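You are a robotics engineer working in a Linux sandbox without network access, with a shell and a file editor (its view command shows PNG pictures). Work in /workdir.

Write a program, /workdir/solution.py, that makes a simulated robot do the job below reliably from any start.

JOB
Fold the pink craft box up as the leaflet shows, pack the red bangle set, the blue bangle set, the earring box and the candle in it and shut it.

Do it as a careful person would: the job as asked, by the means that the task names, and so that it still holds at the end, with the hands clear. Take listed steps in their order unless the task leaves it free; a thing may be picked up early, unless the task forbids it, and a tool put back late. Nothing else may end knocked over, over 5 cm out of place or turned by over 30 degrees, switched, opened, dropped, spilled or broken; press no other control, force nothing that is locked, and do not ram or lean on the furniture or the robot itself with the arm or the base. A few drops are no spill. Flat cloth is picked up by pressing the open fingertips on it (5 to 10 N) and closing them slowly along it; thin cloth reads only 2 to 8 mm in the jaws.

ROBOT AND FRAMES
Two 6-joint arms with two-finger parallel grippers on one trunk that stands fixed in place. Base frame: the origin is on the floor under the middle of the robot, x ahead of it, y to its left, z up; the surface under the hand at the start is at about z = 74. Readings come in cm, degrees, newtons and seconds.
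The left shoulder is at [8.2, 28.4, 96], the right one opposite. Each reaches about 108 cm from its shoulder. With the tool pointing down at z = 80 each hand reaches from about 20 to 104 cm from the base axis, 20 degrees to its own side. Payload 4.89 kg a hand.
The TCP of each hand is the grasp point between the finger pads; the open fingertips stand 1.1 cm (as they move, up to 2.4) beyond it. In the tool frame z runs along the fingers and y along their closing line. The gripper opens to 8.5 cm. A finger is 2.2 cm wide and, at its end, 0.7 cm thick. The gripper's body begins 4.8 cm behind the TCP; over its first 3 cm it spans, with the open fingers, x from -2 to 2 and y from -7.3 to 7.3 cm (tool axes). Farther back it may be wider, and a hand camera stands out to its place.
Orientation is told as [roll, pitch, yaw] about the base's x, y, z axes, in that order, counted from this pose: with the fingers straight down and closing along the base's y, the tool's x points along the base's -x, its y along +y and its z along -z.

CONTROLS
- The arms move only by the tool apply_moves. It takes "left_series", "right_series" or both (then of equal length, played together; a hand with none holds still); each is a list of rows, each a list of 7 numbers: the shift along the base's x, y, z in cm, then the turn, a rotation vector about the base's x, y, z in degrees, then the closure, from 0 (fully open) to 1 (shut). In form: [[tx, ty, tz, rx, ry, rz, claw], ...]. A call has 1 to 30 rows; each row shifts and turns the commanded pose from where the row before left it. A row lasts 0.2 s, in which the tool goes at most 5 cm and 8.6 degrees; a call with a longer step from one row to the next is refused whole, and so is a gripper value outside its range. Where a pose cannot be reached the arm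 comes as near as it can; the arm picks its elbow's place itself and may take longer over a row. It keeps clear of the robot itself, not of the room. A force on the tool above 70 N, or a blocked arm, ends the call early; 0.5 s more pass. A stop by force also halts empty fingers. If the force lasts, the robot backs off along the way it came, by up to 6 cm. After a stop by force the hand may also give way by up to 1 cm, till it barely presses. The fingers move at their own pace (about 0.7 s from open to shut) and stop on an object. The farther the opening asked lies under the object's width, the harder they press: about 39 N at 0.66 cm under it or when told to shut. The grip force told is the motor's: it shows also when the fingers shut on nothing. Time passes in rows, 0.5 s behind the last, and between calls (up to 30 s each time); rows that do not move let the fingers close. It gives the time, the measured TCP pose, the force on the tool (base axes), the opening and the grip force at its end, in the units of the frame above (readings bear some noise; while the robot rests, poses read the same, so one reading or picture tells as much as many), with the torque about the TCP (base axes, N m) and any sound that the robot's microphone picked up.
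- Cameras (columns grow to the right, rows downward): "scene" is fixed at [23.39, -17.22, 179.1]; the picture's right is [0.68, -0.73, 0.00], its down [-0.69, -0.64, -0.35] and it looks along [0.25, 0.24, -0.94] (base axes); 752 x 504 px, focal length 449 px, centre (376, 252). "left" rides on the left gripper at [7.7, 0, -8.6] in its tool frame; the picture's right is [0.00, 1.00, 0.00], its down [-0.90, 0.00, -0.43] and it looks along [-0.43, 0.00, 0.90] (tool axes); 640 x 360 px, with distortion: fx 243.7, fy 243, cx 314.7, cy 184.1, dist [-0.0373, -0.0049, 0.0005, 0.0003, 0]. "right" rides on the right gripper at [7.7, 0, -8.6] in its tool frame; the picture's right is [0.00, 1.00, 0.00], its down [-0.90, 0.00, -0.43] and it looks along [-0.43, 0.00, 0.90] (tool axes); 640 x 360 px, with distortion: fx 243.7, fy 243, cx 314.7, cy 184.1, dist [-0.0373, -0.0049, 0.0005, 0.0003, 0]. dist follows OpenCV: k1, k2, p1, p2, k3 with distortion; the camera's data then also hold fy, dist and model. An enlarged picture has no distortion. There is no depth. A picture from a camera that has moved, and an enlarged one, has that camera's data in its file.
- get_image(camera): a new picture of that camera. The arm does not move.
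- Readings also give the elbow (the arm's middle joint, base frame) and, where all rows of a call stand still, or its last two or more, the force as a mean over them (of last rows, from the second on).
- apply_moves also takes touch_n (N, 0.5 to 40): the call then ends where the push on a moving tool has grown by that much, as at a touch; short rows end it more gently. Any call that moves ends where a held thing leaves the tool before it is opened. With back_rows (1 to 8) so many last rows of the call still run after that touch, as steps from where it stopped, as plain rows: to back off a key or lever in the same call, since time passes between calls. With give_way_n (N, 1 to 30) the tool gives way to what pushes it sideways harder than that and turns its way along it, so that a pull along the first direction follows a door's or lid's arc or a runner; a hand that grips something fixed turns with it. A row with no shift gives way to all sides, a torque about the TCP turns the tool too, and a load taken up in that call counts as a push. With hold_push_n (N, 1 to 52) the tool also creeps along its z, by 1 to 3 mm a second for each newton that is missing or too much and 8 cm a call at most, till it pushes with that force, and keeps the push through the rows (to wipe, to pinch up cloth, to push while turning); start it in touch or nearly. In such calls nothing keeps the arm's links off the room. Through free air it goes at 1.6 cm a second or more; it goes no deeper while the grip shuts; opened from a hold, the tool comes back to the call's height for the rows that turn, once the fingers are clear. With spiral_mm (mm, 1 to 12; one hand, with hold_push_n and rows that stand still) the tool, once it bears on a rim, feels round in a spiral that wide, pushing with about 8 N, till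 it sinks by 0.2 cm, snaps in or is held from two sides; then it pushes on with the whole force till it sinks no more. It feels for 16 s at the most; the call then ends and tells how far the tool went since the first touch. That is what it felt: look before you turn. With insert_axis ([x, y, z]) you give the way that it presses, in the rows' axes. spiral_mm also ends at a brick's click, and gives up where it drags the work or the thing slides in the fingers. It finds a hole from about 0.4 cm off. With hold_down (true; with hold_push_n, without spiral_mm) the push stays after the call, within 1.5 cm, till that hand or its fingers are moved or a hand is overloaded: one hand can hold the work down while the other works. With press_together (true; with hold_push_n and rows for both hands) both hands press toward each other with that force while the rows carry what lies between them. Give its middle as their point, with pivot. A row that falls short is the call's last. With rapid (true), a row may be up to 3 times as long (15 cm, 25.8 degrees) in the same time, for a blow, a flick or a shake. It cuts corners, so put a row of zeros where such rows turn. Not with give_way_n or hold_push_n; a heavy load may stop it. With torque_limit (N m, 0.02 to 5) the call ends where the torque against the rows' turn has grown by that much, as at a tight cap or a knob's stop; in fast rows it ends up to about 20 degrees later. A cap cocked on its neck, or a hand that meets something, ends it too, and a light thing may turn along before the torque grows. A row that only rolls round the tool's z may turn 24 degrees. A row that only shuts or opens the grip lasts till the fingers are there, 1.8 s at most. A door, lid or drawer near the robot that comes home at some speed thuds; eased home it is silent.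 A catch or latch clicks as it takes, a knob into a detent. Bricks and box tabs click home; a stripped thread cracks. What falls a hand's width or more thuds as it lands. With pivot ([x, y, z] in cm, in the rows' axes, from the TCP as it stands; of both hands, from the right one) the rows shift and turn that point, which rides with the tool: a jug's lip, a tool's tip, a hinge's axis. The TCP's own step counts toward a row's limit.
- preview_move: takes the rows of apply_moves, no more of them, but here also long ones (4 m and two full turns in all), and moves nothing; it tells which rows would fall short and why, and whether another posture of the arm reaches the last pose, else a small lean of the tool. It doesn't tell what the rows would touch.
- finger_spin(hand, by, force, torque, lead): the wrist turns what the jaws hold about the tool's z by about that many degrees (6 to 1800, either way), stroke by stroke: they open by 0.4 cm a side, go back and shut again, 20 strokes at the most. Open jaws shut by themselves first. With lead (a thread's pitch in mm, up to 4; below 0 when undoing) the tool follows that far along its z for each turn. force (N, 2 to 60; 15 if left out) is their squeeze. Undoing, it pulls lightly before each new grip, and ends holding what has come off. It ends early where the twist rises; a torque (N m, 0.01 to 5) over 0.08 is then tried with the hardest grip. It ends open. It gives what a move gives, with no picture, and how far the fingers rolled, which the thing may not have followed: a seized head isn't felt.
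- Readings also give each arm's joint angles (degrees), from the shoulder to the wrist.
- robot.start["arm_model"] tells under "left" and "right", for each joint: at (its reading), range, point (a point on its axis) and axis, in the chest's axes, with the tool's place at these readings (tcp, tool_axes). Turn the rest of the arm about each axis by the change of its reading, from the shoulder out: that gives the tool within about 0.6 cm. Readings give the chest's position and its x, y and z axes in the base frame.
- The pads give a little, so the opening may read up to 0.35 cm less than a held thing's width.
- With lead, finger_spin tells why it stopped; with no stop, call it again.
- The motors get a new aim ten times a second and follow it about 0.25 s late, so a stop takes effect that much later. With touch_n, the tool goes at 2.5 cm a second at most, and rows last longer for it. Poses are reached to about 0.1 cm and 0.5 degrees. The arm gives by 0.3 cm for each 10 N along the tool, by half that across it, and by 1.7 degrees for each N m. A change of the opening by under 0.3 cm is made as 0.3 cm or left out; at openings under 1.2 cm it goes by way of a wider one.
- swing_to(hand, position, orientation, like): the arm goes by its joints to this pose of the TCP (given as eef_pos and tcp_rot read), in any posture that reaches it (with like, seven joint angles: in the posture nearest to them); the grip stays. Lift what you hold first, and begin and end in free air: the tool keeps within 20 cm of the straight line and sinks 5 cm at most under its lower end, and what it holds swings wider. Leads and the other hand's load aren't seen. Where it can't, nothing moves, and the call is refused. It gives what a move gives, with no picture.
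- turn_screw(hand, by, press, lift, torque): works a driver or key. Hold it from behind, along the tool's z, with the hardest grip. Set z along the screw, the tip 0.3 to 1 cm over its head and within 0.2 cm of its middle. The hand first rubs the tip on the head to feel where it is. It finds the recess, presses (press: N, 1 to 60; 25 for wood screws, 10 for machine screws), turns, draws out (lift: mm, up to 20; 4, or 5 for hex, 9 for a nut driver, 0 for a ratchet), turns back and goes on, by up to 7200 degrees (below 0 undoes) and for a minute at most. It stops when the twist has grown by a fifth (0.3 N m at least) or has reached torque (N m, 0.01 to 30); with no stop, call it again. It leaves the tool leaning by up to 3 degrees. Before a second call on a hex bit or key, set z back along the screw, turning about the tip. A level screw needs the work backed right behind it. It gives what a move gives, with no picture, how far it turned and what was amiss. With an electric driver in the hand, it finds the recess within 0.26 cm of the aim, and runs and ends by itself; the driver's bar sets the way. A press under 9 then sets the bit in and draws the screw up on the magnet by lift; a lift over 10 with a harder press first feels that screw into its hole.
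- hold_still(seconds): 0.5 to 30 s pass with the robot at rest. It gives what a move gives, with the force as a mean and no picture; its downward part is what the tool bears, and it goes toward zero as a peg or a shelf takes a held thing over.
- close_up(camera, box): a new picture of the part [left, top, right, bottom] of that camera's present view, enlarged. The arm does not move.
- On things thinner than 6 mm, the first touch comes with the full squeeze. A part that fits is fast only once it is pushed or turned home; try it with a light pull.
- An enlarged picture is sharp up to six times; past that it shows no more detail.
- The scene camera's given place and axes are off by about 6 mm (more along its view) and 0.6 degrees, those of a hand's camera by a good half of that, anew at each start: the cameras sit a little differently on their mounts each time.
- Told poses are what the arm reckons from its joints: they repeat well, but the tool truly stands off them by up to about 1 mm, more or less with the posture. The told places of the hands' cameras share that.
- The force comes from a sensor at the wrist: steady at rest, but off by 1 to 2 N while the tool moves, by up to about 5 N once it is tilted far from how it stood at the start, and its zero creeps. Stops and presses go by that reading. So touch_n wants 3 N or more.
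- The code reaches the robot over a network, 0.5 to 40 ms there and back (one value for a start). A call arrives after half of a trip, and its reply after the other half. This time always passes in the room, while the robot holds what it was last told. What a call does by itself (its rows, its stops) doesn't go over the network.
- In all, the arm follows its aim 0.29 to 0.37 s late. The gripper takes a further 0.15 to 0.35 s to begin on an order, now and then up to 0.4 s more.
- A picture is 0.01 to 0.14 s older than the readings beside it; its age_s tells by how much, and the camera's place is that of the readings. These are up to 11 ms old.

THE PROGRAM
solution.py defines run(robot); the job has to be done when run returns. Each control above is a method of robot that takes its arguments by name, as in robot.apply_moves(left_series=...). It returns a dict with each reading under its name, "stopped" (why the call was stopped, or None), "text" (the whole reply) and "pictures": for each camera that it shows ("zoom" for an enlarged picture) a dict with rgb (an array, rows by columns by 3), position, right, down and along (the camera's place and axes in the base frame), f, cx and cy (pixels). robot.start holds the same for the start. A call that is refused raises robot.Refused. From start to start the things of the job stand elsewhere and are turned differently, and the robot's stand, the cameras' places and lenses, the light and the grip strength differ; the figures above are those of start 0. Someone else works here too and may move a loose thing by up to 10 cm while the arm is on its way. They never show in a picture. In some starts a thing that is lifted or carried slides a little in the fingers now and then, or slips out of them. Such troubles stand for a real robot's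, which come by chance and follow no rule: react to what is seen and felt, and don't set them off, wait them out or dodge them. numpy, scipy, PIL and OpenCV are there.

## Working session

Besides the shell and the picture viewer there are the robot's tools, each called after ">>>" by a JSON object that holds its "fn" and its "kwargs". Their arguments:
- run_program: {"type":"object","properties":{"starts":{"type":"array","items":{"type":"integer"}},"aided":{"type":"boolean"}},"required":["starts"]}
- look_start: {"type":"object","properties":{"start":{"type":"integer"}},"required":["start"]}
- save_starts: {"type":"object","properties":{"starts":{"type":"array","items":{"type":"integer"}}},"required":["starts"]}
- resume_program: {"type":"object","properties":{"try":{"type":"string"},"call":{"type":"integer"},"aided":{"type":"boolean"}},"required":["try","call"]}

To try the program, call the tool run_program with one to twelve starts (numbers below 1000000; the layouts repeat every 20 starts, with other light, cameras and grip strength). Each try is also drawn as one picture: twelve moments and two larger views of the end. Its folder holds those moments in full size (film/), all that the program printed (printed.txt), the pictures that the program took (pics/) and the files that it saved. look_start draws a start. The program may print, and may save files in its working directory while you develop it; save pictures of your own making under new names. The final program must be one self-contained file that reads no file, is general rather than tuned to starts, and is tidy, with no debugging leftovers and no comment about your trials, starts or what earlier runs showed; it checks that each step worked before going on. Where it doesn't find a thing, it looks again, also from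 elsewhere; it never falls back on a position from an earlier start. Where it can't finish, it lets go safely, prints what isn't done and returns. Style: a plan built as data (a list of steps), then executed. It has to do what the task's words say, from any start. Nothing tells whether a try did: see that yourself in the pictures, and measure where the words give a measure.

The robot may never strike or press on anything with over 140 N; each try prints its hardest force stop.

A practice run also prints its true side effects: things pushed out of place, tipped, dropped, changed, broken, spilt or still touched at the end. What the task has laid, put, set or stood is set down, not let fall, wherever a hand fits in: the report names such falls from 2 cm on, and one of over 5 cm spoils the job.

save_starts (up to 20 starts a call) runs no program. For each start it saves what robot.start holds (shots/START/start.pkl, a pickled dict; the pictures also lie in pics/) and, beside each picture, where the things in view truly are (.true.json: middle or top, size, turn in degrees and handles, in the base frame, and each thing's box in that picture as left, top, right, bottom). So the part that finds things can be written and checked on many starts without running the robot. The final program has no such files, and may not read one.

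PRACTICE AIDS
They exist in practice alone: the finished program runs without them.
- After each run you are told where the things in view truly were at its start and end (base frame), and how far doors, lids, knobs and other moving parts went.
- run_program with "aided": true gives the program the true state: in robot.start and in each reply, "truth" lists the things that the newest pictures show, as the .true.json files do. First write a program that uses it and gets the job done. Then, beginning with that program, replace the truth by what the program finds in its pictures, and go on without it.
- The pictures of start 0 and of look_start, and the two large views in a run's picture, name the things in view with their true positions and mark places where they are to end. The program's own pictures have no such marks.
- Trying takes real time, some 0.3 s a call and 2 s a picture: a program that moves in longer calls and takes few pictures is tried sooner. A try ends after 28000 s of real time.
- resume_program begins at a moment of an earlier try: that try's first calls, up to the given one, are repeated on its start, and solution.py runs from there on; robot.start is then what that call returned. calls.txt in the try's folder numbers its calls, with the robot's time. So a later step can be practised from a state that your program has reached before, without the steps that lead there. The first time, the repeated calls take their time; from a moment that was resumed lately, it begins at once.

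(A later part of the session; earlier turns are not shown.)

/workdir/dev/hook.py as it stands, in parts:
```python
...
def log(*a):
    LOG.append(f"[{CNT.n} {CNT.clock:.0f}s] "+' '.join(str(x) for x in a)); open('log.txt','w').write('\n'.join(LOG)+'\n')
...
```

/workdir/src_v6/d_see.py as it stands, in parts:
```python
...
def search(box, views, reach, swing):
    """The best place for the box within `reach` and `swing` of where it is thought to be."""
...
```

>>> {"fn": "run_program", "kwargs": {"starts": [77,78,79,80,81,82], "aided": true}}

```text
start 77: the program ran to its end; ended at 678 s after 448 calls; force stops 0; side effects: none; picture: runs/068_start77/film.png
truly, at the start (base frame, cm): pink craft box middle [37.4, -8.1, 74.1], turned -110.0 degrees; bangle set middle [31.6, 13.9, 74.9], turned -52.0 degrees; pink craft box inside top [37.6, -8.2, 74.3], turned -110.0 degrees; bangle set middle [36.2, -28.9, 74.9], turned 6.0 degrees; earring box middle [50.7, 11.0, 74.9], turned -63.0 degrees; candle middle [50.7, -39.5, 74.9], turned -81.0 degrees; pearl coil middle [50.6, -48.4, 74.5], turned 170.0 degrees; pink craft box left back ear middle [49.8, -1.5, 74.1], turned to 0.0 degrees (shut 90.0, open 0.0); pearl coil middle [44.0, -48.4, 74.5], turned 40.0 degrees; pink craft box right lid wing middle [51.7, -23.3, 74.1], turned to 0.0 degrees (shut 90.0, open 0.0); pearl coil middle [50.6, -55.0, 74.5], turned -80.0 degrees; pink craft box left lid wing middle [58.1, -5.6, 74.1], turned to 0.0 degrees (shut 90.0, open 0.0); pink craft box left side middle [41.0, 1.7, 74.1], turned to 0.0 degrees (shut 90.0, open 0.0); pearl coil middle [44.0, -55.0, 74.5], turned -150.0 degrees; pink craft box lid flap middle [62.6, -17.2,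 74.1], turned to 0.0 degrees (shut 90.0, open 0.0); pearl coil middle [37.4, -48.4, 74.5], turned 110.0 degrees
truly, at the end (base frame, cm): pink craft box middle [34.2, -7.3, 74.1], turned -110.0 degrees; bangle set middle [33.3, 6.0, 76.8], turned -27.0 degrees; pink craft box inside top [34.3, -7.3, 74.3], turned -110.0 degrees; bangle set middle [36.2, -28.9, 74.9], turned 6.0 degrees; earring box middle [50.7, 11.0, 74.9], turned -63.0 degrees; candle middle [50.7, -39.5, 74.9], turned -81.0 degrees; pink craft box left lid wing middle [51.4, -5.4, 82.1], turned to 94.0 degrees (shut 90.0, open 0.0); pearl coil middle [30.8, -48.4, 74.5], turned -50.0 degrees; pink craft box lid flap middle [54.6, -14.6, 86.1], turned to 58.2 degrees (shut 90.0, open 0.0); pearl coil middle [37.4, -48.4, 74.5], turned 110.0 degrees; pearl coil middle [30.8, -55.0, 74.5], turned 80.0 degrees; pink craft box lid middle [49.5, -12.8, 80.5], turned to -0.1 degrees (shut 90.0, open 0.0); pink craft box left back ear middle [42.6, -4.4, 76.3], turned to 87.6 degrees (shut 90.0, open 0.0); pearl coil middle [37.4, -55.0, 74.5], turned 5.0 degrees; pearl coil middle [44.0, -48.4, 74.5], turned 40.0 degrees; pink craft box left side middle [36.9, 0.3, 76.4], turned to 91.0 degrees (shut 90.0, open 0.0)
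truly, parts that move: pink craft box left back ear turns from 90 (shut) to 0 (open) degrees: 0 at the start, -8 to 155.2 on the way, 87.6 at the end; pink craft box right lid wing turns from 90 (shut) to 0 (open) degrees: 0 at the start, 0 to 172 on the way, 94 at the end; pink craft box left lid wing turns from 90 (shut) to 0 (open) degrees: 0 at the start, 0 to 172 on the way, 94 at the end; pink craft box left side turns from 90 (shut) to 0 (open) degrees: 0 at the start, 0 to 138.5 on the way, 91 at the end; pink craft box lid flap turns from 90 (shut) to 0 (open) degrees: 0 at the start, 0 to 112.3 on the way, 58.2 at the end; pink craft box right back ear turns from 90 (shut) to 0 (open) degrees: 0 at the start, -8.9 to 151.8 on the way, 86.3 at the end; pink craft box lid turns from 90 (shut) to 0 (open) degrees: 0 at the start, -0.3 to 3.9 on the way, -0.1 at the end; pink craft box right side turns from 90 (shut) to 0 (open) degrees: 0 at the start, 0 to 139 on the way, 90.7 at the end
pack the red bangle set: the held thing left the tool
pack the red bangle set: the red bangle set does not stay in one place
pack the red bangle set: the red bangle set does not stay in one place
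pack the red bangle set: the red bangle set does not stay in one place
pack the red bangle set: the red bangle set is nowhere to be seen
Not done: pack the red bangle set; pack the blue bangle set; pack the earring box; pack the candle; see that the red bangle set is still in; see that the blue bangle set is still in; see that the earring box is still in; see that the candle is still in; shut the lid; take the hands away

start 78: the program ran to its end; ended at 725 s after 484 calls; force stops 0; side effects: candle was let fall 3 cm into its place; picture: runs/068_start78/film.png
truly, at the start (base frame, cm): pink craft box middle [37.6, 5.6, 74.1], turned -121.0 degrees; bangle set middle [27.3, 27.2, 74.9], turned -147.0 degrees; pink craft box inside top [37.8, 5.5, 74.3], turned -121.0 degrees; bangle set middle [45.9, -25.1, 74.9], turned -2.0 degrees; earring box middle [47.1, 28.0, 74.9], turned 50.0 degrees; candle middle [29.9, -17.0, 74.9], turned 104.0 degrees; pink craft box right lid wing middle [48.8, -12.0, 74.1], turned to 0.0 degrees (shut 90.0, open 0.0); pink craft box lid flap middle [60.6, -8.1, 74.1], turned to 0.0 degrees (shut 90.0, open 0.0); pink craft box lid middle [53.4, -3.8, 74.1], turned to 0.0 degrees (shut 90.0, open 0.0); pink craft box right back ear middle [40.4, -8.2, 74.1], turned to 0.0 degrees (shut 90.0, open 0.0); pearl coil middle [50.6, -33.4, 74.5], turned 170.0 degrees; pink craft box back wall middle [45.7, 0.7, 74.1], turned to -0.0 degrees (shut 90.0, open 0.0); pearl coil middle [44.0, -33.4, 74.5], turned 40.0 degrees; pink craft box left lid wing middle [58.4, 4.1, 74.1], turned to 0.0 degrees (shut 90.0, open 0.0); craft box leaflet middle [79.7, 3.1, 87.3], turned -90.0 degrees; pearl coil middle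 [37.4, -33.4, 74.5], turned 110.0 degrees
truly, at the end (base frame, cm): pink craft box middle [34.8, 7.7, 74.1], turned -121.0 degrees; bangle set middle [34.6, 11.6, 75.2], turned -102.0 degrees; pink craft box inside top [35.0, 7.6, 74.3], turned -121.0 degrees; bangle set middle [35.7, 3.1, 75.2], turned 7.0 degrees; earring box middle [39.5, 9.0, 75.2], turned 59.0 degrees; candle middle [29.3, 3.4, 76.7], turned -39.0 degrees; pink craft box wall top middle [28.9, 11.2, 78.6], turned to 92.6 degrees (shut 90.0, open 0.0); pink craft box inner wall middle [29.3, 11.0, 76.4], turned to 86.5 degrees (shut 90.0, open 0.0); pink craft box front wall middle [28.6, 11.4, 76.4], turned to 89.4 degrees (shut 90.0, open 0.0); pink craft box right side middle [30.6, 0.7, 76.4], turned to 89.5 degrees (shut 90.0, open 0.0); pink craft box left side middle [39.0, 14.7, 76.4], turned to 89.7 degrees (shut 90.0, open 0.0); pink craft box right back ear middle [37.9, -0.7, 76.4], turned to 87.1 degrees (shut 90.0, open 0.0); pink craft box left back ear middle [43.6, 9.0, 76.4], turned to 87.5 degrees (shut 90.0, open 0.0); pink craft box back wall middle [42.6, 3.1, 75.3], turned to 31.5 degrees (shut 90.0, open 0.0); pink craft box right lid wing middle [44.7, -7.0, 81.5], turned to 94.1 degrees (shut 90.0, open 0.0); pink craft box left lid wing middle [52.5, 6.0, 81.5], turned to 94.0 degrees (shut 90.0, open 0.0)
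truly, parts that move: pink craft box right lid wing turns from 90 (shut) to 0 (open) degrees: 0 at the start, 0 to 172 on the way, 94.1 at the end; pink craft box lid flap turns from 90 (shut) to 0 (open) degrees: 0 at the start, 0 to 112.8 on the way, 58.1 at the end; pink craft box lid turns from 90 (shut) to 0 (open) degrees: 0 at the start, -0.5 to 4.2 on the way, -0.5 at the end; pink craft box right back ear turns from 90 (shut) to 0 (open) degrees: 0 at the start, -8.1 to 153.1 on the way, 87.1 at the end; pink craft box back wall turns from 90 (shut) to 0 (open) degrees: -0 at the start, -0.9 to 90.6 on the way, 31.5 at the end; pink craft box left lid wing turns from 90 (shut) to 0 (open) degrees: 0 at the start, 0 to 172 on the way, 94 at the end; pink craft box left front ear turns from 90 (shut) to 0 (open) degrees: -0 at the start, -8.8 to 126.7 on the way, 89.6 at the end; pink craft box left side turns from 90 (shut) to 0 (open) degrees: 0 at the start, 0 to 139 on the way, 89.7 at the end
pack the red bangle set: the held thing left the tool
pack the blue bangle set: the held thing left the tool
pack the candle: the held thing left the tool
pack the candle: there is no room for the hands
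pack the candle: the candle is nowhere to be seen
pack the candle: there is no room for the hands
pack the candle: the candle does not stay in one place
Not done: pack the candle; see that the red bangle set is still in; see that the blue bangle set is still in; see that the earring box is still in; see that the candle is still in; shut the lid; take the hands away

start 79: the program ran to its end; ended at 678 s after 404 calls; force stops 0; side effects: bangle set was let fall 5 cm into its place; picture: runs/068_start79/film.png
truly, at the start (base frame, cm): pink craft box middle [56.6, -2.5, 74.1], turned -65.0 degrees; bangle set middle [47.0, 13.7, 74.9], turned -46.0 degrees; pink craft box inside top [56.7, -2.4, 74.3], turned -65.0 degrees; bangle set middle [73.6, -16.3, 74.9], turned 116.0 degrees; earring box middle [55.9, 25.8, 74.9], turned -96.0 degrees; candle middle [59.9, -23.3, 74.9], turned 17.0 degrees; pearl coil middle [77.2, -33.7, 74.5], turned -5.0 degrees; pearl coil middle [81.9, -29.0, 74.5], turned 155.0 degrees; pearl coil middle [81.9, -38.3, 74.5], turned 125.0 degrees; pearl coil middle [86.5, -24.3, 74.5], turned 85.0 degrees; pink craft box right side middle [61.0, -11.9, 74.1], turned to 0.0 degrees (shut 90.0, open 0.0); pearl coil middle [86.5, -33.7, 74.5], turned 50.0 degrees; pink craft box right back ear middle [69.5, -7.8, 74.1], turned to 0.0 degrees (shut 90.0, open 0.0); pink craft box right front ear middle [52.3, -16.0, 74.1], turned to -0.0 degrees (shut 90.0, open 0.0); pearl coil middle [91.2, -29.0, 74.5], turned -105.0 degrees; pearl coil middle [91.2, -19.7, 74.5], turned -145.0 degrees
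truly, at the end (base frame, cm): pink craft box middle [53.4, -3.9, 74.1], turned -66.0 degrees; pink craft box wall top middle [47.1, -6.6, 78.7], turned to 89.5 degrees (shut 90.0, open 0.0); pink craft box right side middle [56.6, -11.4, 76.4], turned to 89.5 degrees (shut 90.0, open 0.0); pink craft box front wall middle [46.8, -6.8, 76.4], turned to 89.4 degrees (shut 90.0, open 0.0); pink craft box inner wall middle [47.4, -6.5, 76.4], turned to 89.7 degrees (shut 90.0, open 0.0); pink craft box left side middle [50.1, 3.6, 76.4], turned to 89.5 degrees (shut 90.0, open 0.0); pink craft box lid middle [53.9, -3.7, 78.3], turned to 93.5 degrees (shut 90.0, open 0.0); pink craft box left lid wing middle [50.6, 3.2, 76.6], turned to 94.5 degrees (shut 90.0, open 0.0); pink craft box left front ear middle [45.0, -1.8, 76.4], turned to 89.6 degrees (shut 90.0, open 0.0); pearl coil middle [77.2, -33.7, 74.5], turned -5.0 degrees; pink craft box back wall middle [59.9, -1.0, 76.4], turned to 89.3 degrees (shut 90.0, open 0.0); craft box leaflet middle [84.8, 28.2, 87.3], turned -45.0 degrees
truly, parts that move: pink craft box right side turns from 90 (shut) to 0 (open) degrees: 0 at the start, 0 to 138.1 on the way, 89.5 at the end; pink craft box right back ear turns from 90 (shut) to 0 (open) degrees: 0 at the start, -7 to 152.3 on the way, 89.8 at the end; pink craft box right front ear turns from 90 (shut) to 0 (open) degrees: -0 at the start, -7 to 126.7 on the way, 89.6 at the end; pink craft box inner wall turns from 90 (shut) to 0 (open) degrees: 0 at the start, 0 to 136.7 on the way, 89.7 at the end; pink craft box wall top turns from 90 (shut) to 0 (open) degrees: -0 at the start, -0 to 93.8 on the way, 89.5 at the end; pink craft box front wall turns from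 90 (shut) to 0 (open) degrees: -0 at the start, -0 to 90.8 on the way, 89.4 at the end; pink craft box left side turns from 90 (shut) to 0 (open) degrees: 0 at the start, 0 to 138.5 on the way, 89.5 at the end; pink craft box left back ear turns from 90 (shut) to 0 (open) degrees: 0 at the start, -7.8 to 154.1 on the way, 89.5 at the end
pack the red bangle set: the held thing left the tool
pack the blue bangle set: the held thing left the tool
pack the candle: the held thing left the tool
The box is folded, packed and shut.

start 80: the program ran to its end; ended at 745 s after 434 calls; force stops 0; side effects: gb red was dropped, not set down; bangle set was let fall 10 cm into its place; picture: runs/068_start80/film.png
truly, at the start (base frame, cm): pink craft box middle [41.4, 5.4, 74.1], turned -72.0 degrees; bangle set middle [53.5, 28.6, 74.9], turned 114.0 degrees; pink craft box inside top [41.6, 5.4, 74.3], turned -72.0 degrees; bangle set middle [36.6, -12.6, 74.9], turned -1.0 degrees; earring box middle [40.6, 27.3, 74.9], turned -37.0 degrees; candle middle [33.3, -24.7, 74.9], turned 20.0 degrees; pink craft box left lid wing middle [56.1, 20.1, 74.1], turned to 0.0 degrees (shut 90.0, open 0.0); pearl coil middle [50.6, -33.4, 74.5], turned 170.0 degrees; craft box leaflet middle [79.9, 5.0, 87.3], turned -90.0 degrees; pink craft box lid flap middle [66.8, 13.8, 74.1], turned to 0.0 degrees (shut 90.0, open 0.0); pink craft box left back ear middle [47.0, 18.2, 74.1], turned to 0.0 degrees (shut 90.0, open 0.0); pink craft box right back ear middle [53.5, -1.6, 74.1], turned to 0.0 degrees (shut 90.0, open 0.0); pink craft box lid middle [58.8, 11.1, 74.1], turned to 0.0 degrees (shut 90.0, open 0.0); pink craft box right lid wing middle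 [62.0, 2.3, 74.1], turned to 0.0 degrees (shut 90.0, open 0.0); pearl coil middle [50.6, -40.0, 74.5], turned -80.0 degrees; pearl coil middle [44.0, -33.4, 74.5], turned 40.0 degrees
truly, at the end (base frame, cm): pink craft box middle [38.1, 4.5, 74.1], turned -72.0 degrees; pearl coil middle [44.0, -33.4, 74.5], turned 40.0 degrees; pearl coil middle [37.4, -33.4, 74.5], turned 110.0 degrees; pearl coil middle [44.0, -40.0, 74.5], turned -150.0 degrees; pearl coil middle [37.4, -40.0, 74.5], turned 5.0 degrees; pearl coil middle [50.6, -33.4, 74.5], turned 170.0 degrees; pearl coil middle [50.6, -40.0, 74.5], turned -80.0 degrees; pearl coil middle [30.8, -33.4, 74.5], turned -50.0 degrees; pearl coil middle [30.8, -40.0, 74.5], turned 80.0 degrees; pink craft box left back ear middle [42.8, 12.0, 76.4], turned to 89.4 degrees (shut 90.0, open 0.0); gluing board middle [41.8, -53.0, 75.5], turned -90.0 degrees; pink craft box left lid wing middle [36.2, 11.8, 76.6], turned to 94.3 degrees (shut 90.0, open 0.0); pink craft box left side middle [35.5, 12.2, 76.4], turned to 90.2 degrees (shut 90.0, open 0.0); pink craft box back wall middle [45.0, 6.8, 76.4], turned to 87.4 degrees (shut 90.0, open 0.0); pink craft box lid middle [38.7, 4.7, 78.3], turned to 95.2 degrees (shut 90.0, open 0.0); pink craft box right side middle [40.6, -3.3, 76.4], turned to 89.7 degrees (shut 90.0, open 0.0)
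truly, parts that move: pink craft box left lid wing turns from 90 (shut) to 0 (open) degrees: 0 at the start, 0 to 172 on the way, 94.3 at the end; pink craft box lid flap turns from 90 (shut) to 0 (open) degrees: 0 at the start, 0 to 113.6 on the way, 84.3 at the end; pink craft box left back ear turns from 90 (shut) to 0 (open) degrees: 0 at the start, -10.2 to 153.5 on the way, 89.4 at the end; pink craft box right back ear turns from 90 (shut) to 0 (open) degrees: 0 at the start, -8.1 to 153.3 on the way, 89.5 at the end; pink craft box lid turns from 90 (shut) to 0 (open) degrees: 0 at the start, -0.7 to 95.3 on the way, 95.2 at the end; pink craft box right lid wing turns from 90 (shut) to 0 (open) degrees: 0 at the start, 0 to 172 on the way, 94.4 at the end; pink craft box left side turns from 90 (shut) to 0 (open) degrees: 0 at the start, 0 to 139.5 on the way, 90.2 at the end; pink craft box left front ear turns from 90 (shut) to 0 (open) degrees: -0 at the start, -10.2 to 126.8 on the way, 89.6 at the end
pack the red bangle set: the held thing left the tool
pack the blue bangle set: the held thing left the tool
pack the candle: the held thing left the tool
shut the lid: the lid does not stay shut
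The box is folded, packed and shut.

start 81: the program ran to its end; ended at 837 s after 577 calls; force stops 0; side effects: candle was let fall 3 cm into its place; picture: runs/068_start81/film.png
truly, at the start (base frame, cm): pink craft box middle [52.0, -4.5, 74.1], turned -52.0 degrees; bangle set middle [34.7, 10.6, 74.9], turned -149.0 degrees; pink craft box inside top [52.1, -4.4, 74.3], turned -52.0 degrees; bangle set middle [74.4, -8.1, 74.9], turned -34.0 degrees; earring box middle [47.0, 18.8, 74.9], turned 150.0 degrees; candle middle [67.8, -16.0, 74.9], turned 177.0 degrees; craft box leaflet middle [84.8, 28.2, 87.3], turned -45.0 degrees; pearl coil middle [77.2, -33.7, 74.5], turned -5.0 degrees; pearl coil middle [81.9, -29.0, 74.5], turned 155.0 degrees; pearl coil middle [81.9, -38.3, 74.5], turned 125.0 degrees; pearl coil middle [86.5, -33.7, 74.5], turned 50.0 degrees; pink craft box lid flap middle [73.0, 12.1, 74.1], turned to 0.0 degrees (shut 90.0, open 0.0); pearl coil middle [86.5, -24.3, 74.5], turned 85.0 degrees; pink craft box left lid wing middle [60.7, 14.4, 74.1], turned to 0.0 degrees (shut 90.0, open 0.0); pink craft box right side middle [58.5, -12.7, 74.1], turned to 0.0 degrees (shut 90.0, open 0.0); pearl coil middle [91.2, -29.0, 74.5], turned -105.0 degrees
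truly, at the end (base frame, cm): pink craft box middle [50.7, -9.6, 74.1], turned -54.0 degrees; bangle set middle [46.8, -8.5, 75.2], turned -119.0 degrees; pink craft box inside top [50.8, -9.5, 74.3], turned -54.0 degrees; bangle set middle [54.6, -10.7, 75.2], turned 155.0 degrees; earring box middle [49.9, -5.9, 76.9], turned -143.0 degrees; candle middle [59.8, -17.5, 76.4], turned -144.0 degrees; pink craft box wall top middle [45.2, -13.7, 78.7], turned to 89.0 degrees (shut 90.0, open 0.0); pink craft box left side middle [45.9, -3.0, 76.4], turned to 90.6 degrees (shut 90.0, open 0.0); pink craft box front wall middle [44.9, -13.8, 76.4], turned to 89.4 degrees (shut 90.0, open 0.0); pink craft box left back ear middle [53.0, -0.9, 76.4], turned to 86.3 degrees (shut 90.0, open 0.0); pink craft box left lid wing middle [58.7, 5.7, 82.1], turned to 93.9 degrees (shut 90.0, open 0.0); pink craft box right side middle [55.5, -16.2, 76.4], turned to 89.6 degrees (shut 90.0, open 0.0); pink craft box back wall middle [57.9, -4.2, 75.5], turned to 35.3 degrees (shut 90.0, open 0.0); pink craft box right back ear middle [59.6, -10.0, 76.4], turned to 86.3 degrees (shut 90.0, open 0.0); pink craft box lid middle [63.8, 0.1, 80.6], turned to -0.2 degrees (shut 90.0, open 0.0); pink craft box lid flap middle [68.1, 3.2, 86.2], turned to 58.3 degrees (shut 90.0, open 0.0)
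truly, parts that move: pink craft box lid flap turns from 90 (shut) to 0 (open) degrees: 0 at the start, 0 to 112.9 on the way, 58.3 at the end; pink craft box left lid wing turns from 90 (shut) to 0 (open) degrees: 0 at the start, 0 to 172 on the way, 93.9 at the end; pink craft box right side turns from 90 (shut) to 0 (open) degrees: 0 at the start, 0 to 137.3 on the way, 89.6 at the end; pink craft box right front ear turns from 90 (shut) to 0 (open) degrees: -0 at the start, -5.5 to 127.7 on the way, 89.6 at the end; pink craft box left back ear turns from 90 (shut) to 0 (open) degrees: 0 at the start, -7.6 to 153.7 on the way, 86.3 at the end; pink craft box inner wall turns from 90 (shut) to 0 (open) degrees: -0 at the start, -0.6 to 136.6 on the way, 90.1 at the end; pink craft box wall top turns from 90 (shut) to 0 (open) degrees: -0 at the start, -0.1 to 91.3 on the way, 89 at the end; pink craft box front wall turns from 90 (shut) to 0 (open) degrees: -0 at the start, -0.1 to 90.8 on the way, 89.4 at the end
pack the blue bangle set: the held thing left the tool
pack the earring box: the held thing left the tool
pack the earring box: there is no room for the hands
pack the earring box: it does not come down on the floor of the box
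pack the candle: the held thing left the tool
pack the candle: the candle is nowhere to be seen
pack the candle: the candle is nowhere to be seen
pack the candle: the candle is nowhere to be seen
pack the candle: the candle is nowhere to be seen
Not done: pack the candle; see that the red bangle set is still in; see that the blue bangle set is still in; see that the earring box is still in; see that the candle is still in; shut the lid; take the hands away

start 82: the program ran to its end; ended at 772 s after 510 calls; force stops 0; side effects: bangle set was let fall 4 cm into its place; picture: runs/068_start82/film.png
truly, at the start (base frame, cm): pink craft box middle [47.1, -2.3, 74.1], turned -128.0 degrees; bangle set middle [45.7, 22.4, 74.9], turned 160.0 degrees; pink craft box inside top [47.2, -2.4, 74.3], turned -128.0 degrees; bangle set middle [44.4, -27.5, 74.9], turned -148.0 degrees; earring box middle [61.8, 18.8, 74.9], turned 164.0 degrees; candle middle [35.4, -22.1, 74.9], turned -21.0 degrees; pearl coil middle [60.6, -38.4, 74.5], turned 170.0 degrees; pink craft box right lid wing middle [55.8, -21.2, 74.1], turned to 0.0 degrees (shut 90.0, open 0.0); pearl coil middle [54.0, -38.4, 74.5], turned 40.0 degrees; pink craft box lid flap middle [68.1, -18.9, 74.1], turned to 0.0 degrees (shut 90.0, open 0.0); pearl coil middle [60.6, -45.0, 74.5], turned -80.0 degrees; pink craft box lid middle [61.4, -13.7, 74.1], turned to 0.0 degrees (shut 90.0, open 0.0); pearl coil middle [47.4, -38.4, 74.5], turned 110.0 degrees; pearl coil middle [54.0, -45.0, 74.5], turned -150.0 degrees; pink craft box right back ear middle [48.0, -16.3, 74.1], turned to 0.0 degrees (shut 90.0, open 0.0); pearl coil middle [47.4, -45.0, 74.5], turned 5.0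 degrees
truly, at the end (base frame, cm): pink craft box middle [44.5, 0.1, 74.1], turned -128.0 degrees; bangle set middle [44.6, 4.0, 75.2], turned 173.0 degrees; pink craft box inside top [44.6, 0.0, 74.3], turned -128.0 degrees; bangle set middle [43.6, -12.8, 76.7], turned -143.0 degrees; earring box middle [61.8, 18.8, 74.9], turned 164.0 degrees; candle middle [35.4, -22.1, 74.9], turned -21.0 degrees; pink craft box wall top middle [39.1, 4.3, 78.6], turned to 92.5 degrees (shut 90.0, open 0.0); pink craft box inner wall middle [39.4, 4.1, 76.4], turned to 86.6 degrees (shut 90.0, open 0.0); pink craft box front wall middle [38.8, 4.5, 76.4], turned to 89.4 degrees (shut 90.0, open 0.0); pink craft box left side middle [49.5, 6.5, 76.4], turned to 90.2 degrees (shut 90.0, open 0.0); pink craft box right side middle [39.5, -6.3, 76.4], turned to 90.6 degrees (shut 90.0, open 0.0); pink craft box left back ear middle [53.4, 0.2, 76.4], turned to 86.7 degrees (shut 90.0, open 0.0); pink craft box right back ear middle [46.5, -8.6, 76.4], turned to 87.0 degrees (shut 90.0, open 0.0); pink craft box left lid wing middle [61.4, -3.5, 82.1], turned to 93.2 degrees (shut 90.0, open 0.0); pink craft box right lid wing middle [52.1, -15.5, 82.1], turned to 94.1 degrees (shut 90.0, open 0.0); pink craft box lid middle [57.3, -9.9, 80.6], turned to -0.1 degrees (shut 90.0, open 0.0)
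truly, parts that move: pink craft box right lid wing turns from 90 (shut) to 0 (open) degrees: 0 at the start, 0 to 172 on the way, 94.1 at the end; pink craft box lid flap turns from 90 (shut) to 0 (open) degrees: 0 at the start, 0 to 113.2 on the way, 58.5 at the end; pink craft box lid turns from 90 (shut) to 0 (open) degrees: 0 at the start, -0.3 to 4.4 on the way, -0.1 at the end; pink craft box right back ear turns from 90 (shut) to 0 (open) degrees: 0 at the start, -7.4 to 153.6 on the way, 87 at the end; pink craft box left front ear turns from 90 (shut) to 0 (open) degrees: -0 at the start, -5.9 to 126.2 on the way, 89.6 at the end; pink craft box left back ear turns from 90 (shut) to 0 (open) degrees: 0 at the start, -5.9 to 154.1 on the way, 86.7 at the end; pink craft box left side turns from 90 (shut) to 0 (open) degrees: 0 at the start, 0 to 137.5 on the way, 90.2 at the end; pink craft box back wall turns from 90 (shut) to 0 (open) degrees: -0 at the start, -0.6 to 90.6 on the way, 35.1 at the end
pack the red bangle set: the held thing left the tool
pack the blue bangle set: the held thing left the tool
pack the blue bangle set: the blue bangle set does not stay in one place
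pack the blue bangle set: the blue bangle set does not stay in one place
pack the blue bangle set: the blue bangle set does not stay in one place
pack the blue bangle set: the blue bangle set does not stay in one place
Not done: pack the blue bangle set; pack the earring box; pack the candle; see that the red bangle set is still in; see that the blue bangle set is still in; see that the earring box is still in; see that the candle is still in; shut the lid; take the hands away
```

```bash
cd /workdir && for s in 77 78 79 80 81 82; do echo "== $s"; grep 'INJECT\|lies\|TROUBLE' runs/068_start$s/log.txt | cut -c1-110 | awk '!/does not stay|left the tool/'; done
```

```text
== 77
[264 484s] INJECT drop red bangle set [-5.65 10.11  8.21]
[267 488s]    lies bangle set [-5.39 12.35  2.78] tilt 90
[267 488s]    lies bangle set [  9.04 -19.56   0.88] tilt 0
[441 675s] TROUBLE the red bangle set is nowhere to be seen
== 78
[271 493s] INJECT drop red bangle set [-2.64  3.85  8.38]
[274 498s]    lies bangle set [-3.13  3.84  1.17] tilt 0
[274 498s]    lies bangle set [ 26.44 -22.31   0.87] tilt 0
[309 541s] INJECT drop blue bangle set [ 8.78 -7.72 15.  ]
[312 545s]    lies bangle set [-2.31  3.2   1.17] tilt 0
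[312 545s]    lies bangle set [  1.89 -11.09   0.87] tilt 180
[366 618s] INJECT drop candle [-0.77 -7.7   8.33]
[369 622s]    lies candle [-2.65 -6.55  2.67] tilt 90
[396 650s] TROUBLE there is no room for the hands
[423 677s] TROUBLE the candle is nowhere to be seen
[430 679s] TROUBLE there is no room for the hands
== 79
[254 470s] INJECT drop red bangle set [-2.12  5.11  8.19]
[257 475s]    lies bangle set [-2.08  5.13  1.07] tilt 0
[257 475s]    lies bangle set [ 13.28 -19.48   0.77] tilt 0
[294 524s] INJECT drop blue bangle set [ 4.95 -5.89  8.18]
[297 528s]    lies bangle set [-2.43  3.4   1.07] tilt 0
[297 528s]    lies bangle set [ 1.46 -1.1   1.07] tilt 180
[349 592s] INJECT drop candle [ -2.63 -10.74   8.36]
[352 597s]    lies candle [ -2.81 -11.25   0.77] tilt 0
== 80
[255 481s] INJECT drop red bangle set [-0.26  4.66 15.  ]
[258 486s]    lies bangle set [-0.22  4.57  1.23] tilt 0
[258 486s]    lies bangle set [ -7.01 -15.83   0.93] tilt 0
[293 529s] INJECT drop blue bangle set [-0.9  -8.48  8.18]
[296 534s]    lies bangle set [-2.32  3.24  1.23] tilt 0
[296 534s]    lies bangle set [ -1.   -14.97   0.93] tilt 180
[350 606s] INJECT drop candle [ -6.35 -10.84   8.34]
[353 611s]    lies candle [ -6.47 -10.9    0.93] tilt 0
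== 81
[290 530s] INJECT drop blue bangle set [ 0.33 -7.18  8.19]
[293 535s]    lies bangle set [-2.37  3.23  1.14] tilt 0
[293 535s]    lies bangle set [ 0.22 -1.68  1.14] tilt 180
[328 575s] INJECT drop earring box [6.76 8.32 8.31]
[331 579s]    lies earring box [6.71 9.93 2.54] tilt 85
[354 599s] TROUBLE there is no room for the hands
[376 621s] TROUBLE it does not come down on the floor of the box
[404 658s] INJECT drop candle [  2.62 -10.15   8.38]
[407 662s]    lies candle [  2.68 -11.77   2.34] tilt 90
[458 716s] TROUBLE the candle is nowhere to be seen
[485 742s] TROUBLE the candle is nowhere to be seen
[512 769s] TROUBLE the candle is nowhere to be seen
[570 834s] TROUBLE the candle is nowhere to be seen
== 82
[255 478s] INJECT drop red bangle set [-4.4   5.86  8.19]
[258 483s]    lies bangle set [-0.05  1.71  1.16] tilt 180
[258 483s]    lies bangle set [ 16.86 -21.75   0.86] tilt 0
[293 528s] INJECT drop blue bangle set [  8.4  -10.22   8.2 ]
[296 532s]    lies bangle set [-2.32  3.21  1.16] tilt 180
[296 532s]    lies bangle set [  7.17 -10.68   2.66] tilt 50
```

```bash
cd /workdir && cat > /tmp/s1.py <<'EOF'
import re,glob,numpy as np
rows=[]
for f in sorted(glob.glob('runs/0[4-6]*_start*/log.txt')):
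    plan=None
    for l in open(f):
        m=re.search(r' plan [lr] \[(.*?)\]',l)
        if m: plan=np.array(m[1].split(),float)
        m=re.search(r' gift (.*?) ([4-9]\.\d) \[(.*?)\] ([\d.]+) err \[(.*?)\] z ([\d.]+) tilt (\d+)',l)
        if m: rows.append((f[5:-8],m[1],float(m[2]),(np.array(m[3].split(),float)-plan[:2]).round(1),float(m[6])-74.9-float(m[2]),int(m[7])))
print(len(rows),len({r[0].split('_')[1] for r in rows}))
for r in rows:
    if abs(r[3]).max()>0.55 or abs(r[4])>0.35 or r[5]>2: print(r)
EOF
python /tmp/s1.py | cut -c1-150 | head -40
```

```text
218 54
('040_start0', 'red bangle set', 5.9, array([0.4, 0.1]), 0.5999999999999996, 0)
('040_start0', 'blue bangle set', 5.8, array([0.6, 0.2]), 0.7000000000000002, 0)
('040_start0', 'earring box', 5.9, array([ 0.2, -0.2]), 0.5999999999999996, 0)
('040_start0', 'candle', 5.9, array([ 0.6, -0.2]), 0.5999999999999996, 0)
('040_start1', 'red bangle set', 5.8, array([0.5, 0.4]), 0.5999999999999917, 0)
('040_start1', 'blue bangle set', 5.9, array([ 0.5, -0.3]), 0.5999999999999996, 0)
('040_start1', 'earring box', 5.9, array([0.2, 0.1]), 0.4999999999999911, 1)
('040_start1', 'candle', 5.8, array([ 0.6, -0.4]), 0.5999999999999917, 0)
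('040_start10', 'red bangle set', 5.9, array([0.3, 0. ]), 0.4999999999999911, 0)
('040_start10', 'blue bangle set', 5.9, array([0.6, 0.2]), 0.699999999999994, 1)
('040_start10', 'earring box', 5.8, array([0.3, 0.1]), 0.5999999999999917, 1)
('040_start10', 'candle', 5.9, array([ 0.4, -0.1]), 0.4999999999999911, 0)
('040_start2', 'red bangle set', 5.8, array([0.6, 0.1]), 0.7000000000000002, 0)
('040_start2', 'blue bangle set', 5.8, array([ 0.8, -0.2]), 0.5999999999999917, 0)
('040_start2', 'earring box', 5.9, array([ 0.6, -0.2]), 0.5999999999999996, 0)
('040_start2', 'candle', 5.8, array([ 0.1, -0.2]), 0.49999999999999734, 1)
('040_start4', 'red bangle set', 5.9, array([ 0.4, -0.2]), 0.5999999999999996, 0)
('040_start4', 'blue bangle set', 5.8, array([ 0.7, -0.2]), 0.5999999999999917, 0)
('040_start4', 'earring box', 5.9, array([0.4, 0.5]), 0.4999999999999911, 0)
('040_start4', 'candle', 5.9, array([ 0.5, -0.2]), 0.4999999999999911, 0)
('040_start6', 'red bangle set', 5.9, array([ 0.4, -0.1]), 0.5999999999999996, 0)
('040_start6', 'blue bangle set', 5.9, array([ 0.7, -0.1]), 0.5999999999999996, 1)
('040_start6', 'earring box', 5.9, array([ 0.3, -0. ]), 0.5999999999999996, 0)
('040_start6', 'candle', 5.8, array([ 0.4, -0. ]), 0.5999999999999917, 0)
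('040_start7', 'red bangle set', 5.9, array([0.6, 0. ]), 0.5999999999999996, 1)
('040_start7', 'blue bangle set', 5.9, array([ 0.6, -0.2]), 0.5999999999999996, 0)
('040_start7', 'earring box', 5.8, array([ 0.1, -0.1]), 0.3999999999999888, 1)
('040_start7', 'candle', 5.9, array([0.6, 0.2]), 0.4999999999999911, 0)
('040_start9', 'red bangle set', 5.8, array([ 0.5, -0.3]), 0.5999999999999917, 0)
('040_start9', 'blue bangle set', 5.8, array([ 0.7, -0.1]), 0.5999999999999917, 0)
('040_start9', 'earring box', 5.9, array([ 0.3, -0.1]), 0.5999999999999996, 1)
('040_start9', 'candle', 5.9, array([0.4, 0.1]), 0.4999999999999911, 1)
('044_start6', 'red bangle set', 5.9, array([ 0.5, -0. ]), 0.699999999999994, 0)
('044_start6', 'blue bangle set', 5.9, array([ 0.6, -0.1]), 0.5999999999999996, 0)
('044_start6', 'earring box', 5.9, array([0.4, 0.2]), 0.4999999999999911, 0)
('044_start6', 'candle', 5.9, array([0.4, 0.1]), 0.3999999999999968, 0)
('048_start23', 'earring box', 6.0, array([0.3, 1.2]), 0.0, 0)
('048_start31', 'earring box', 5.9, array([-0.5,  0.4]), -0.5000000000000089, 0)
('048_start38', 'blue bangle set', 5.9, array([ 0.2, -0.9]), -8.881784197001252e-15, 0)
```

```bash
cd /workdir && wc -l src/*.py && cat src/g_job.py
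```

```text
   73 src/a_base.py
  154 src/b_box.py
  103 src/c_arm.py
  212 src/d_see.py
   97 src/e_gift.py
  126 src/f_move.py
  256 src/g_job.py
  483 src/h_fold.py
  195 src/i_pack.py
   96 src/j_plan.py
 1795 total
# ----------------------------------------------------------------------------- planning

LEAFLET_SLOPE, LEAFLET_HEIGHT = 0.72, 28.0
BEAM_FRONT, BEAM_TOP = 16.5, 80.0
FINGER_BALLS = 12
PARK = {hand: vec(42, 33 * side, 96, 0, 0, 0, OPEN) for hand, side in SIDE.items()}
# Room that a hand likes to have: to its joint limits, the robot's beam, the leaflet, the
# gifts, the box and the other arm.
COMFORT = vec(4, 1, 2, 1.5, 1.5, 1.9)
ARM_GAP = 1.2
LIKENESS = vec(4, 4, 4, 12, 12, 35)
NOTHING = np.zeros((0, 4))

# Ways of doing one thing: for each, a path of poses in the box frame and what it costs.
Options = namedtuple("Options", "paths costs")
Fit = namedtuple("Fit", "score share box")


def options(paths, yaws, costs=None):
    """Each path with each yaw; long paths are thinned out."""
    paths = np.array(paths, float)
    paths = paths[:, np.linspace(0, paths.shape[1] - 1, min(paths.shape[1], 20)).round().astype(int)]
    return Options(np.vstack([paths + yaw * np.eye(7)[5] for yaw in yaws]),
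                   np.tile(np.zeros(len(paths)) if costs is None else costs, len(yaws)))


def raised(pose, by):
    return pose + by * np.eye(7)[2]


def drawn_back(pose, by):
    """The pose moved back along the fingers."""
    return pose + np.r_[by * tilt(pose[3:5])[:, 2], 0, 0, 0, 0]


def strain(clearances, comfort):
    """The cost of tight room; no room costs without end."""
    return np.where(clearances < 0, np.inf, 3 * (np.maximum(comfort - clearances, 0) / comfort) ** 2)


class Job:
    """What is known of the scene, and moves that keep clear of it."""

    def __init__(self, robot):
        self.rig = Rig(robot)
        self.box = Box(48, 0, 0, TABLE_GUESS)
        self.fence = np.zeros((0, 3))
        self.gifts, self.locked, self.taken_from = {}, {}, None
        self.chosen, self.shunned = [], []

    def set_fence(self):
        """The leaflet's stand leans back from somewhere behind all that lies on the table."""
        if not len(self.fence):
            self.fence = vec(*[(cos(a), sin(a), -999) for a in self.box.heading + steps(-40, 40, 20)])
        seen = np.vstack([self.box.place(EDGE_POINTS), self.gift_balls()[:, :3]])[:, :2]
        self.fence[:, 2] = np.maximum(self.fence[:, 2], (seen @ self.fence[:, :2].T).max(0) + 0.5)

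    def nudge_box(self, by):
        self.box = self.box.but(shift=(*(self.box.axes @ by)[:2], 0, 0))

    def gift_balls(self):
        return np.vstack([gift.balls() for gift in self.gifts.values()] + [NOTHING])

    def clearances(self, hand, poses, card, touching=False):
        """For each pose, the room to the joint limits, the beam, the leaflet, the gifts and `card`."""
        balls = loaded_balls(poses, self.rig.gap(hand)) if self.rig.carrier == hand else hand_balls(poses)
        x, z, radius = balls[..., 0], balls[..., 2], balls[..., 3]
        height = z - self.box.table
        beam = np.hypot(np.maximum(x - BEAM_FRONT, 0), np.maximum(z - BEAM_TOP, 0)) - radius
        beam[:, :FINGER_BALLS] -= 1.5
        slant = (self.fence[:, 2] - balls[..., :2] @ self.fence[:, :2].T).min(-1, initial=99) + LEAFLET_SLOPE * height
        leaflet = np.maximum(slant / np.hypot(1, LEAFLET_SLOPE), height - LEAFLET_HEIGHT) - radius + 2
        return np.c_[posture(hand, poses)["spare"], beam.min(1), leaflet.min(1),
                     room(balls, self.gift_balls()) + 0.5, room(balls[:, FINGER_BALLS * touching:], card) + 0.3]

    def rate(self, hand, choices, card, touching):
        """The options' paths for this hand in the base frame, and their whole costs. Ways that failed cost more."""
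        paths = self.box.poses(choices.paths).reshape(choices.paths.shape)
        roll = paths[:, 0, 5] - posture(hand, paths[:, 0])["swing"]
        paths[..., 5] += (wrap(roll) - roll)[:, None]
        least = self.clearances(hand, paths.reshape(-1, 7), card, touching).reshape(len(paths), -1, 5).min(1)
        travel = paths[:, 0] - self.rig.pose[hand]
        across = np.maximum(-SIDE[hand] * paths[:, 0, 1], 0)
        costs = (choices.costs + strain(least, COMFORT[:5]).sum(1) + abs(wrap(roll)) / 300 + (across / 12) ** 2
                 + np.maximum(norm(travel[:, :3]) / 4.5, abs(travel[:, 5]) / 7.5) / 40)
        for its_hand, pose, _ in self.shunned:
            costs += (its_hand == hand) * np.exp(-norm(wrap(paths[:, 0, :6] - pose[:6]) / LIKENESS) ** 2)
        return paths, costs

    def rate_beside(self, hand, choices, card, touching):
        """Like `rate`, but the costs come from a function of the other arm's balls."""
        paths, costs = self.rate(hand, choices, card, touching)
        balls = arm_balls(hand, paths.reshape(-1, 7)).reshape(len(paths), -1, 4)

        def costs_beside(others, limit=np.inf):
            apart, some = np.full(len(paths), -1.0), costs < limit
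            if some.any():
                apart[some] = room(balls[some], others) - ARM_GAP
            return costs + 2 * strain(apart, COMFORT[5])
        return paths, costs_beside

    def choose(self, works, helps=None, later=None, states=(), hands=HANDS, both_touch=False, gripping=False,
               card=None):
        """Share a task out between the hands, with the box as it is and in the other `states`.

        The helping hand must also have room for one of the options `later` once the work is done.
        Returns (hand, first pose, option's number) for the working hand, then for the helping one.
        """
        card = self.box.balls() if card is None else card
        swept = card if both_touch else np.vstack([card] + [self.box.but(state).balls() for state in states])
        best, plan = np.inf, None
        for hand in hands:
            paths, costs = self.rate(hand, works, card, not gripping)
            its_paths, its_costs = self.rate_beside(OTHER[hand], helps, swept, both_touch) if helps else (None, None)
            later_costs = self.rate_beside(OTHER[hand], later, card, True)[1] if later else None
            for k in np.argsort(costs):
                total, shares, balls = costs[k], [(hand, paths[k, 0], k)], arm_balls(hand, paths[k])
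                if helps:
                    totals = its_costs(balls, best - total if total < best else 0)
                    total += totals.min()
                    shares.append((OTHER[hand], its_paths[totals.argmin(), 0], totals.argmin()))
                if later and total < best:
                    total += later_costs(balls[-1]).min()
                if total < best:
                    best, plan = total, shares
        if plan is None:
            raise NoRoom("there is no room for the hands")
        self.chosen = plan
        return plan

    def route(self, hand, goal):
        """A way through free air from where the hand is to the pose `goal`, or None."""
        start, card, others = self.rig.pose[hand], self.box.balls(), self.rig.balls(OTHER[hand])

        def measure(poses):
            return np.c_[self.clearances(hand, poses, card), room(arm_balls(hand, poses), others) - ARM_GAP]

        def moved(pose, height, ahead=0, aside=0):
            return pose + vec(ahead, aside * SIDE[hand], max(0, self.box.table + height - pose[2]), 0, 0, 0, 0)

        first, last = measure(vec(start, goal))
        if last[5] < 0:
            return None
        wanted = np.minimum(np.minimum(first, last) - 0.4, (1, 0.5, 2, 2, 0.9 if self.rig.carrier else 1.8, 1.5))
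        wanted[3:5] = np.maximum(wanted[3:5], 0.5)
        detours = sorted(product((0, 10, 15, 24, 33), (0, 14, -10), (0, 8, 18, 30)),
                         key=lambda d: (abs(d[1]), d[0] * (9 if self.rig.carrier else 1) + 1.5 * d[2]))
        best = -0.8, None
        for height, *shift in detours:
            if shift[0] and best[1]:
                break
            path = [moved(start, height), moved(start, height, *shift),
                    moved(goal, height, *shift), moved(goal, height), goal]
            path = [p for p, after in zip(path, path[1:]) if (p != after).any() and (p != start).any()] + [goal]
            poses = self.rig.track({hand: path}, 2.5)[hand]
            rooms = measure(poses)
            for end in (start, goal):
                rooms[norm(np.delete(poses - end, 2, 1)) < 0.5, 3:5] = np.inf
            margin = (rooms - wanted).min()
            if rooms[:, 5].min() < min(first[5], 0) - 0.1:
                continue
            if margin >= 0:
                return path
            best = max(best, (margin, path), key=lambda b: b[0])
        return best[1]

    def fly(self, hand, goal, make_way=True):
        """Bring a hand to a pose in free air and let it come to rest."""
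        for attempt in range(3):
            path = None if make_way and attempt == 2 else self.route(hand, goal)
            for mover, aside in ((OTHER[hand], 0), (OTHER[hand], 10), (hand, 0), (OTHER[hand], 20)) * make_way:
                if path is None:
                    with suppress(NoRoom):
                        self.park(mover, aside)
                    path = self.route(hand, goal)
            if path is None:
                raise NoRoom(f"no free way for the {hand} hand")
            with suppress(OutOfReach):
                self.rig.play({hand: path}, 3.0 if self.rig.carrier else FAST, still=1)
            self.rig.sync(hand)
            if norm(self.rig.pose[hand][:3] - goal[:3]) < 0.6 and abs(self.rig.pose[hand] - goal)[3:6].max() < 3:
                return
        raise Trouble(f"the {hand} hand does not get to its place")

    def park(self, hand, aside=0):
        yaw, gap = self.rig.pose[hand][5:]
        place = PARK[hand][:3] + aside * SIDE[hand] * V
        self.fly(hand, np.r_[place, 0, 0, np.clip(yaw, -100, 100), gap], make_way=False)

    def arrive(self, plan):
        """Bring the hands to their first poses, the one that is in the other's way first."""
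        order = list(plan)
        if len(order) > 1 and self.route(*order[0][:2]) is None:
            order.reverse()
        for hand, pose, _ in order + order[:-1]:
            if norm(self.rig.pose[hand] - pose) > 3 or abs(self.rig.pose[hand] - pose)[[0, 1, 2, 6]].max() > 0.7:
                self.fly(hand, pose)

    def take_places(self, works, helps=None, **conditions):
        """Bring the hands over their places and look; begin anew where the box has been moved.

        Returns the hands, each with its option's number in `choice`.
        """
        for _ in range(3):
            plan, before = self.choose(works, helps, **conditions), self.box
            self.arrive(plan)
            self.look()
            if norm(self.box.origin - before.origin) < 1.2 and abs(self.box.heading - before.heading) < 4:
                return [Hand(self, hand, choices.paths[k], k) for (hand, _, k), choices in zip(plan, (works, helps))]
        raise Trouble("the box does not stay in one place")

    def join(self, hand, choices):
        """Bring a hand to the best of its options beside the other one, which stays where it is."""
        paths, costs_beside = self.rate_beside(hand, choices, self.box.balls(), True)
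        costs = costs_beside(self.rig.balls(OTHER[hand]))
        for k in np.argsort(costs)[:np.isfinite(costs).sum()]:
            if self.route(hand, paths[k, 0]):
                self.fly(hand, paths[k, 0], make_way=False)
                return Hand(self, hand, choices.paths[k], k)
        raise Trouble(f"there is no room for the {hand} hand")

    def views(self, cameras=HANDS):
        views = [self.rig.view(camera) for camera in cameras]
        for view in views:
            view.balance_on_table(self.box)
        return views

    def look(self, *creases):
        """Bring the box's place and folds up to date; `creases` may stand at any angle."""
        def fitted(box):
            loose = [name for name in PANELS if name in creases or box.angles[name] and name not in self.locked]
            box, shares, counts = fit_box(box, views, loose)
            expected = max((counts / np.maximum(shares, 0.01)).sum(), 80)
            return Fit(3 * counts.sum() - expected, counts.sum() / expected, box)

        def refolded(box):
            fit = fitted(box)
            for name in creases:
                box = fit.box.but(scan_crease(fit.box, views, name))
                if norm(box.place(EDGE_POINTS) - fit.box.place(EDGE_POINTS)).max() > 1.2:
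                    fit = max(fit, fitted(box), key=lambda fit: fit.score)
            return fit

        views = self.views()
        fit = refolded(self.box.but(self.locked))
        if fit.share < 0.6:
            all_views = views + self.views(["scene"])
            for floor in {0.0, self.locked.get("floor", self.box.angles["back wall"])}:
                moved = search(self.box.but({**self.locked, "floor": floor}), all_views, 16, 30)
                fit = max(fit, refolded(moved), key=lambda fit: fit.score)
        if fit.share < 0.4:
            raise Trouble("the box is not seen where it should be")
        self.box = fit.box
        return [self.box.angles[name] for name in creases]
```

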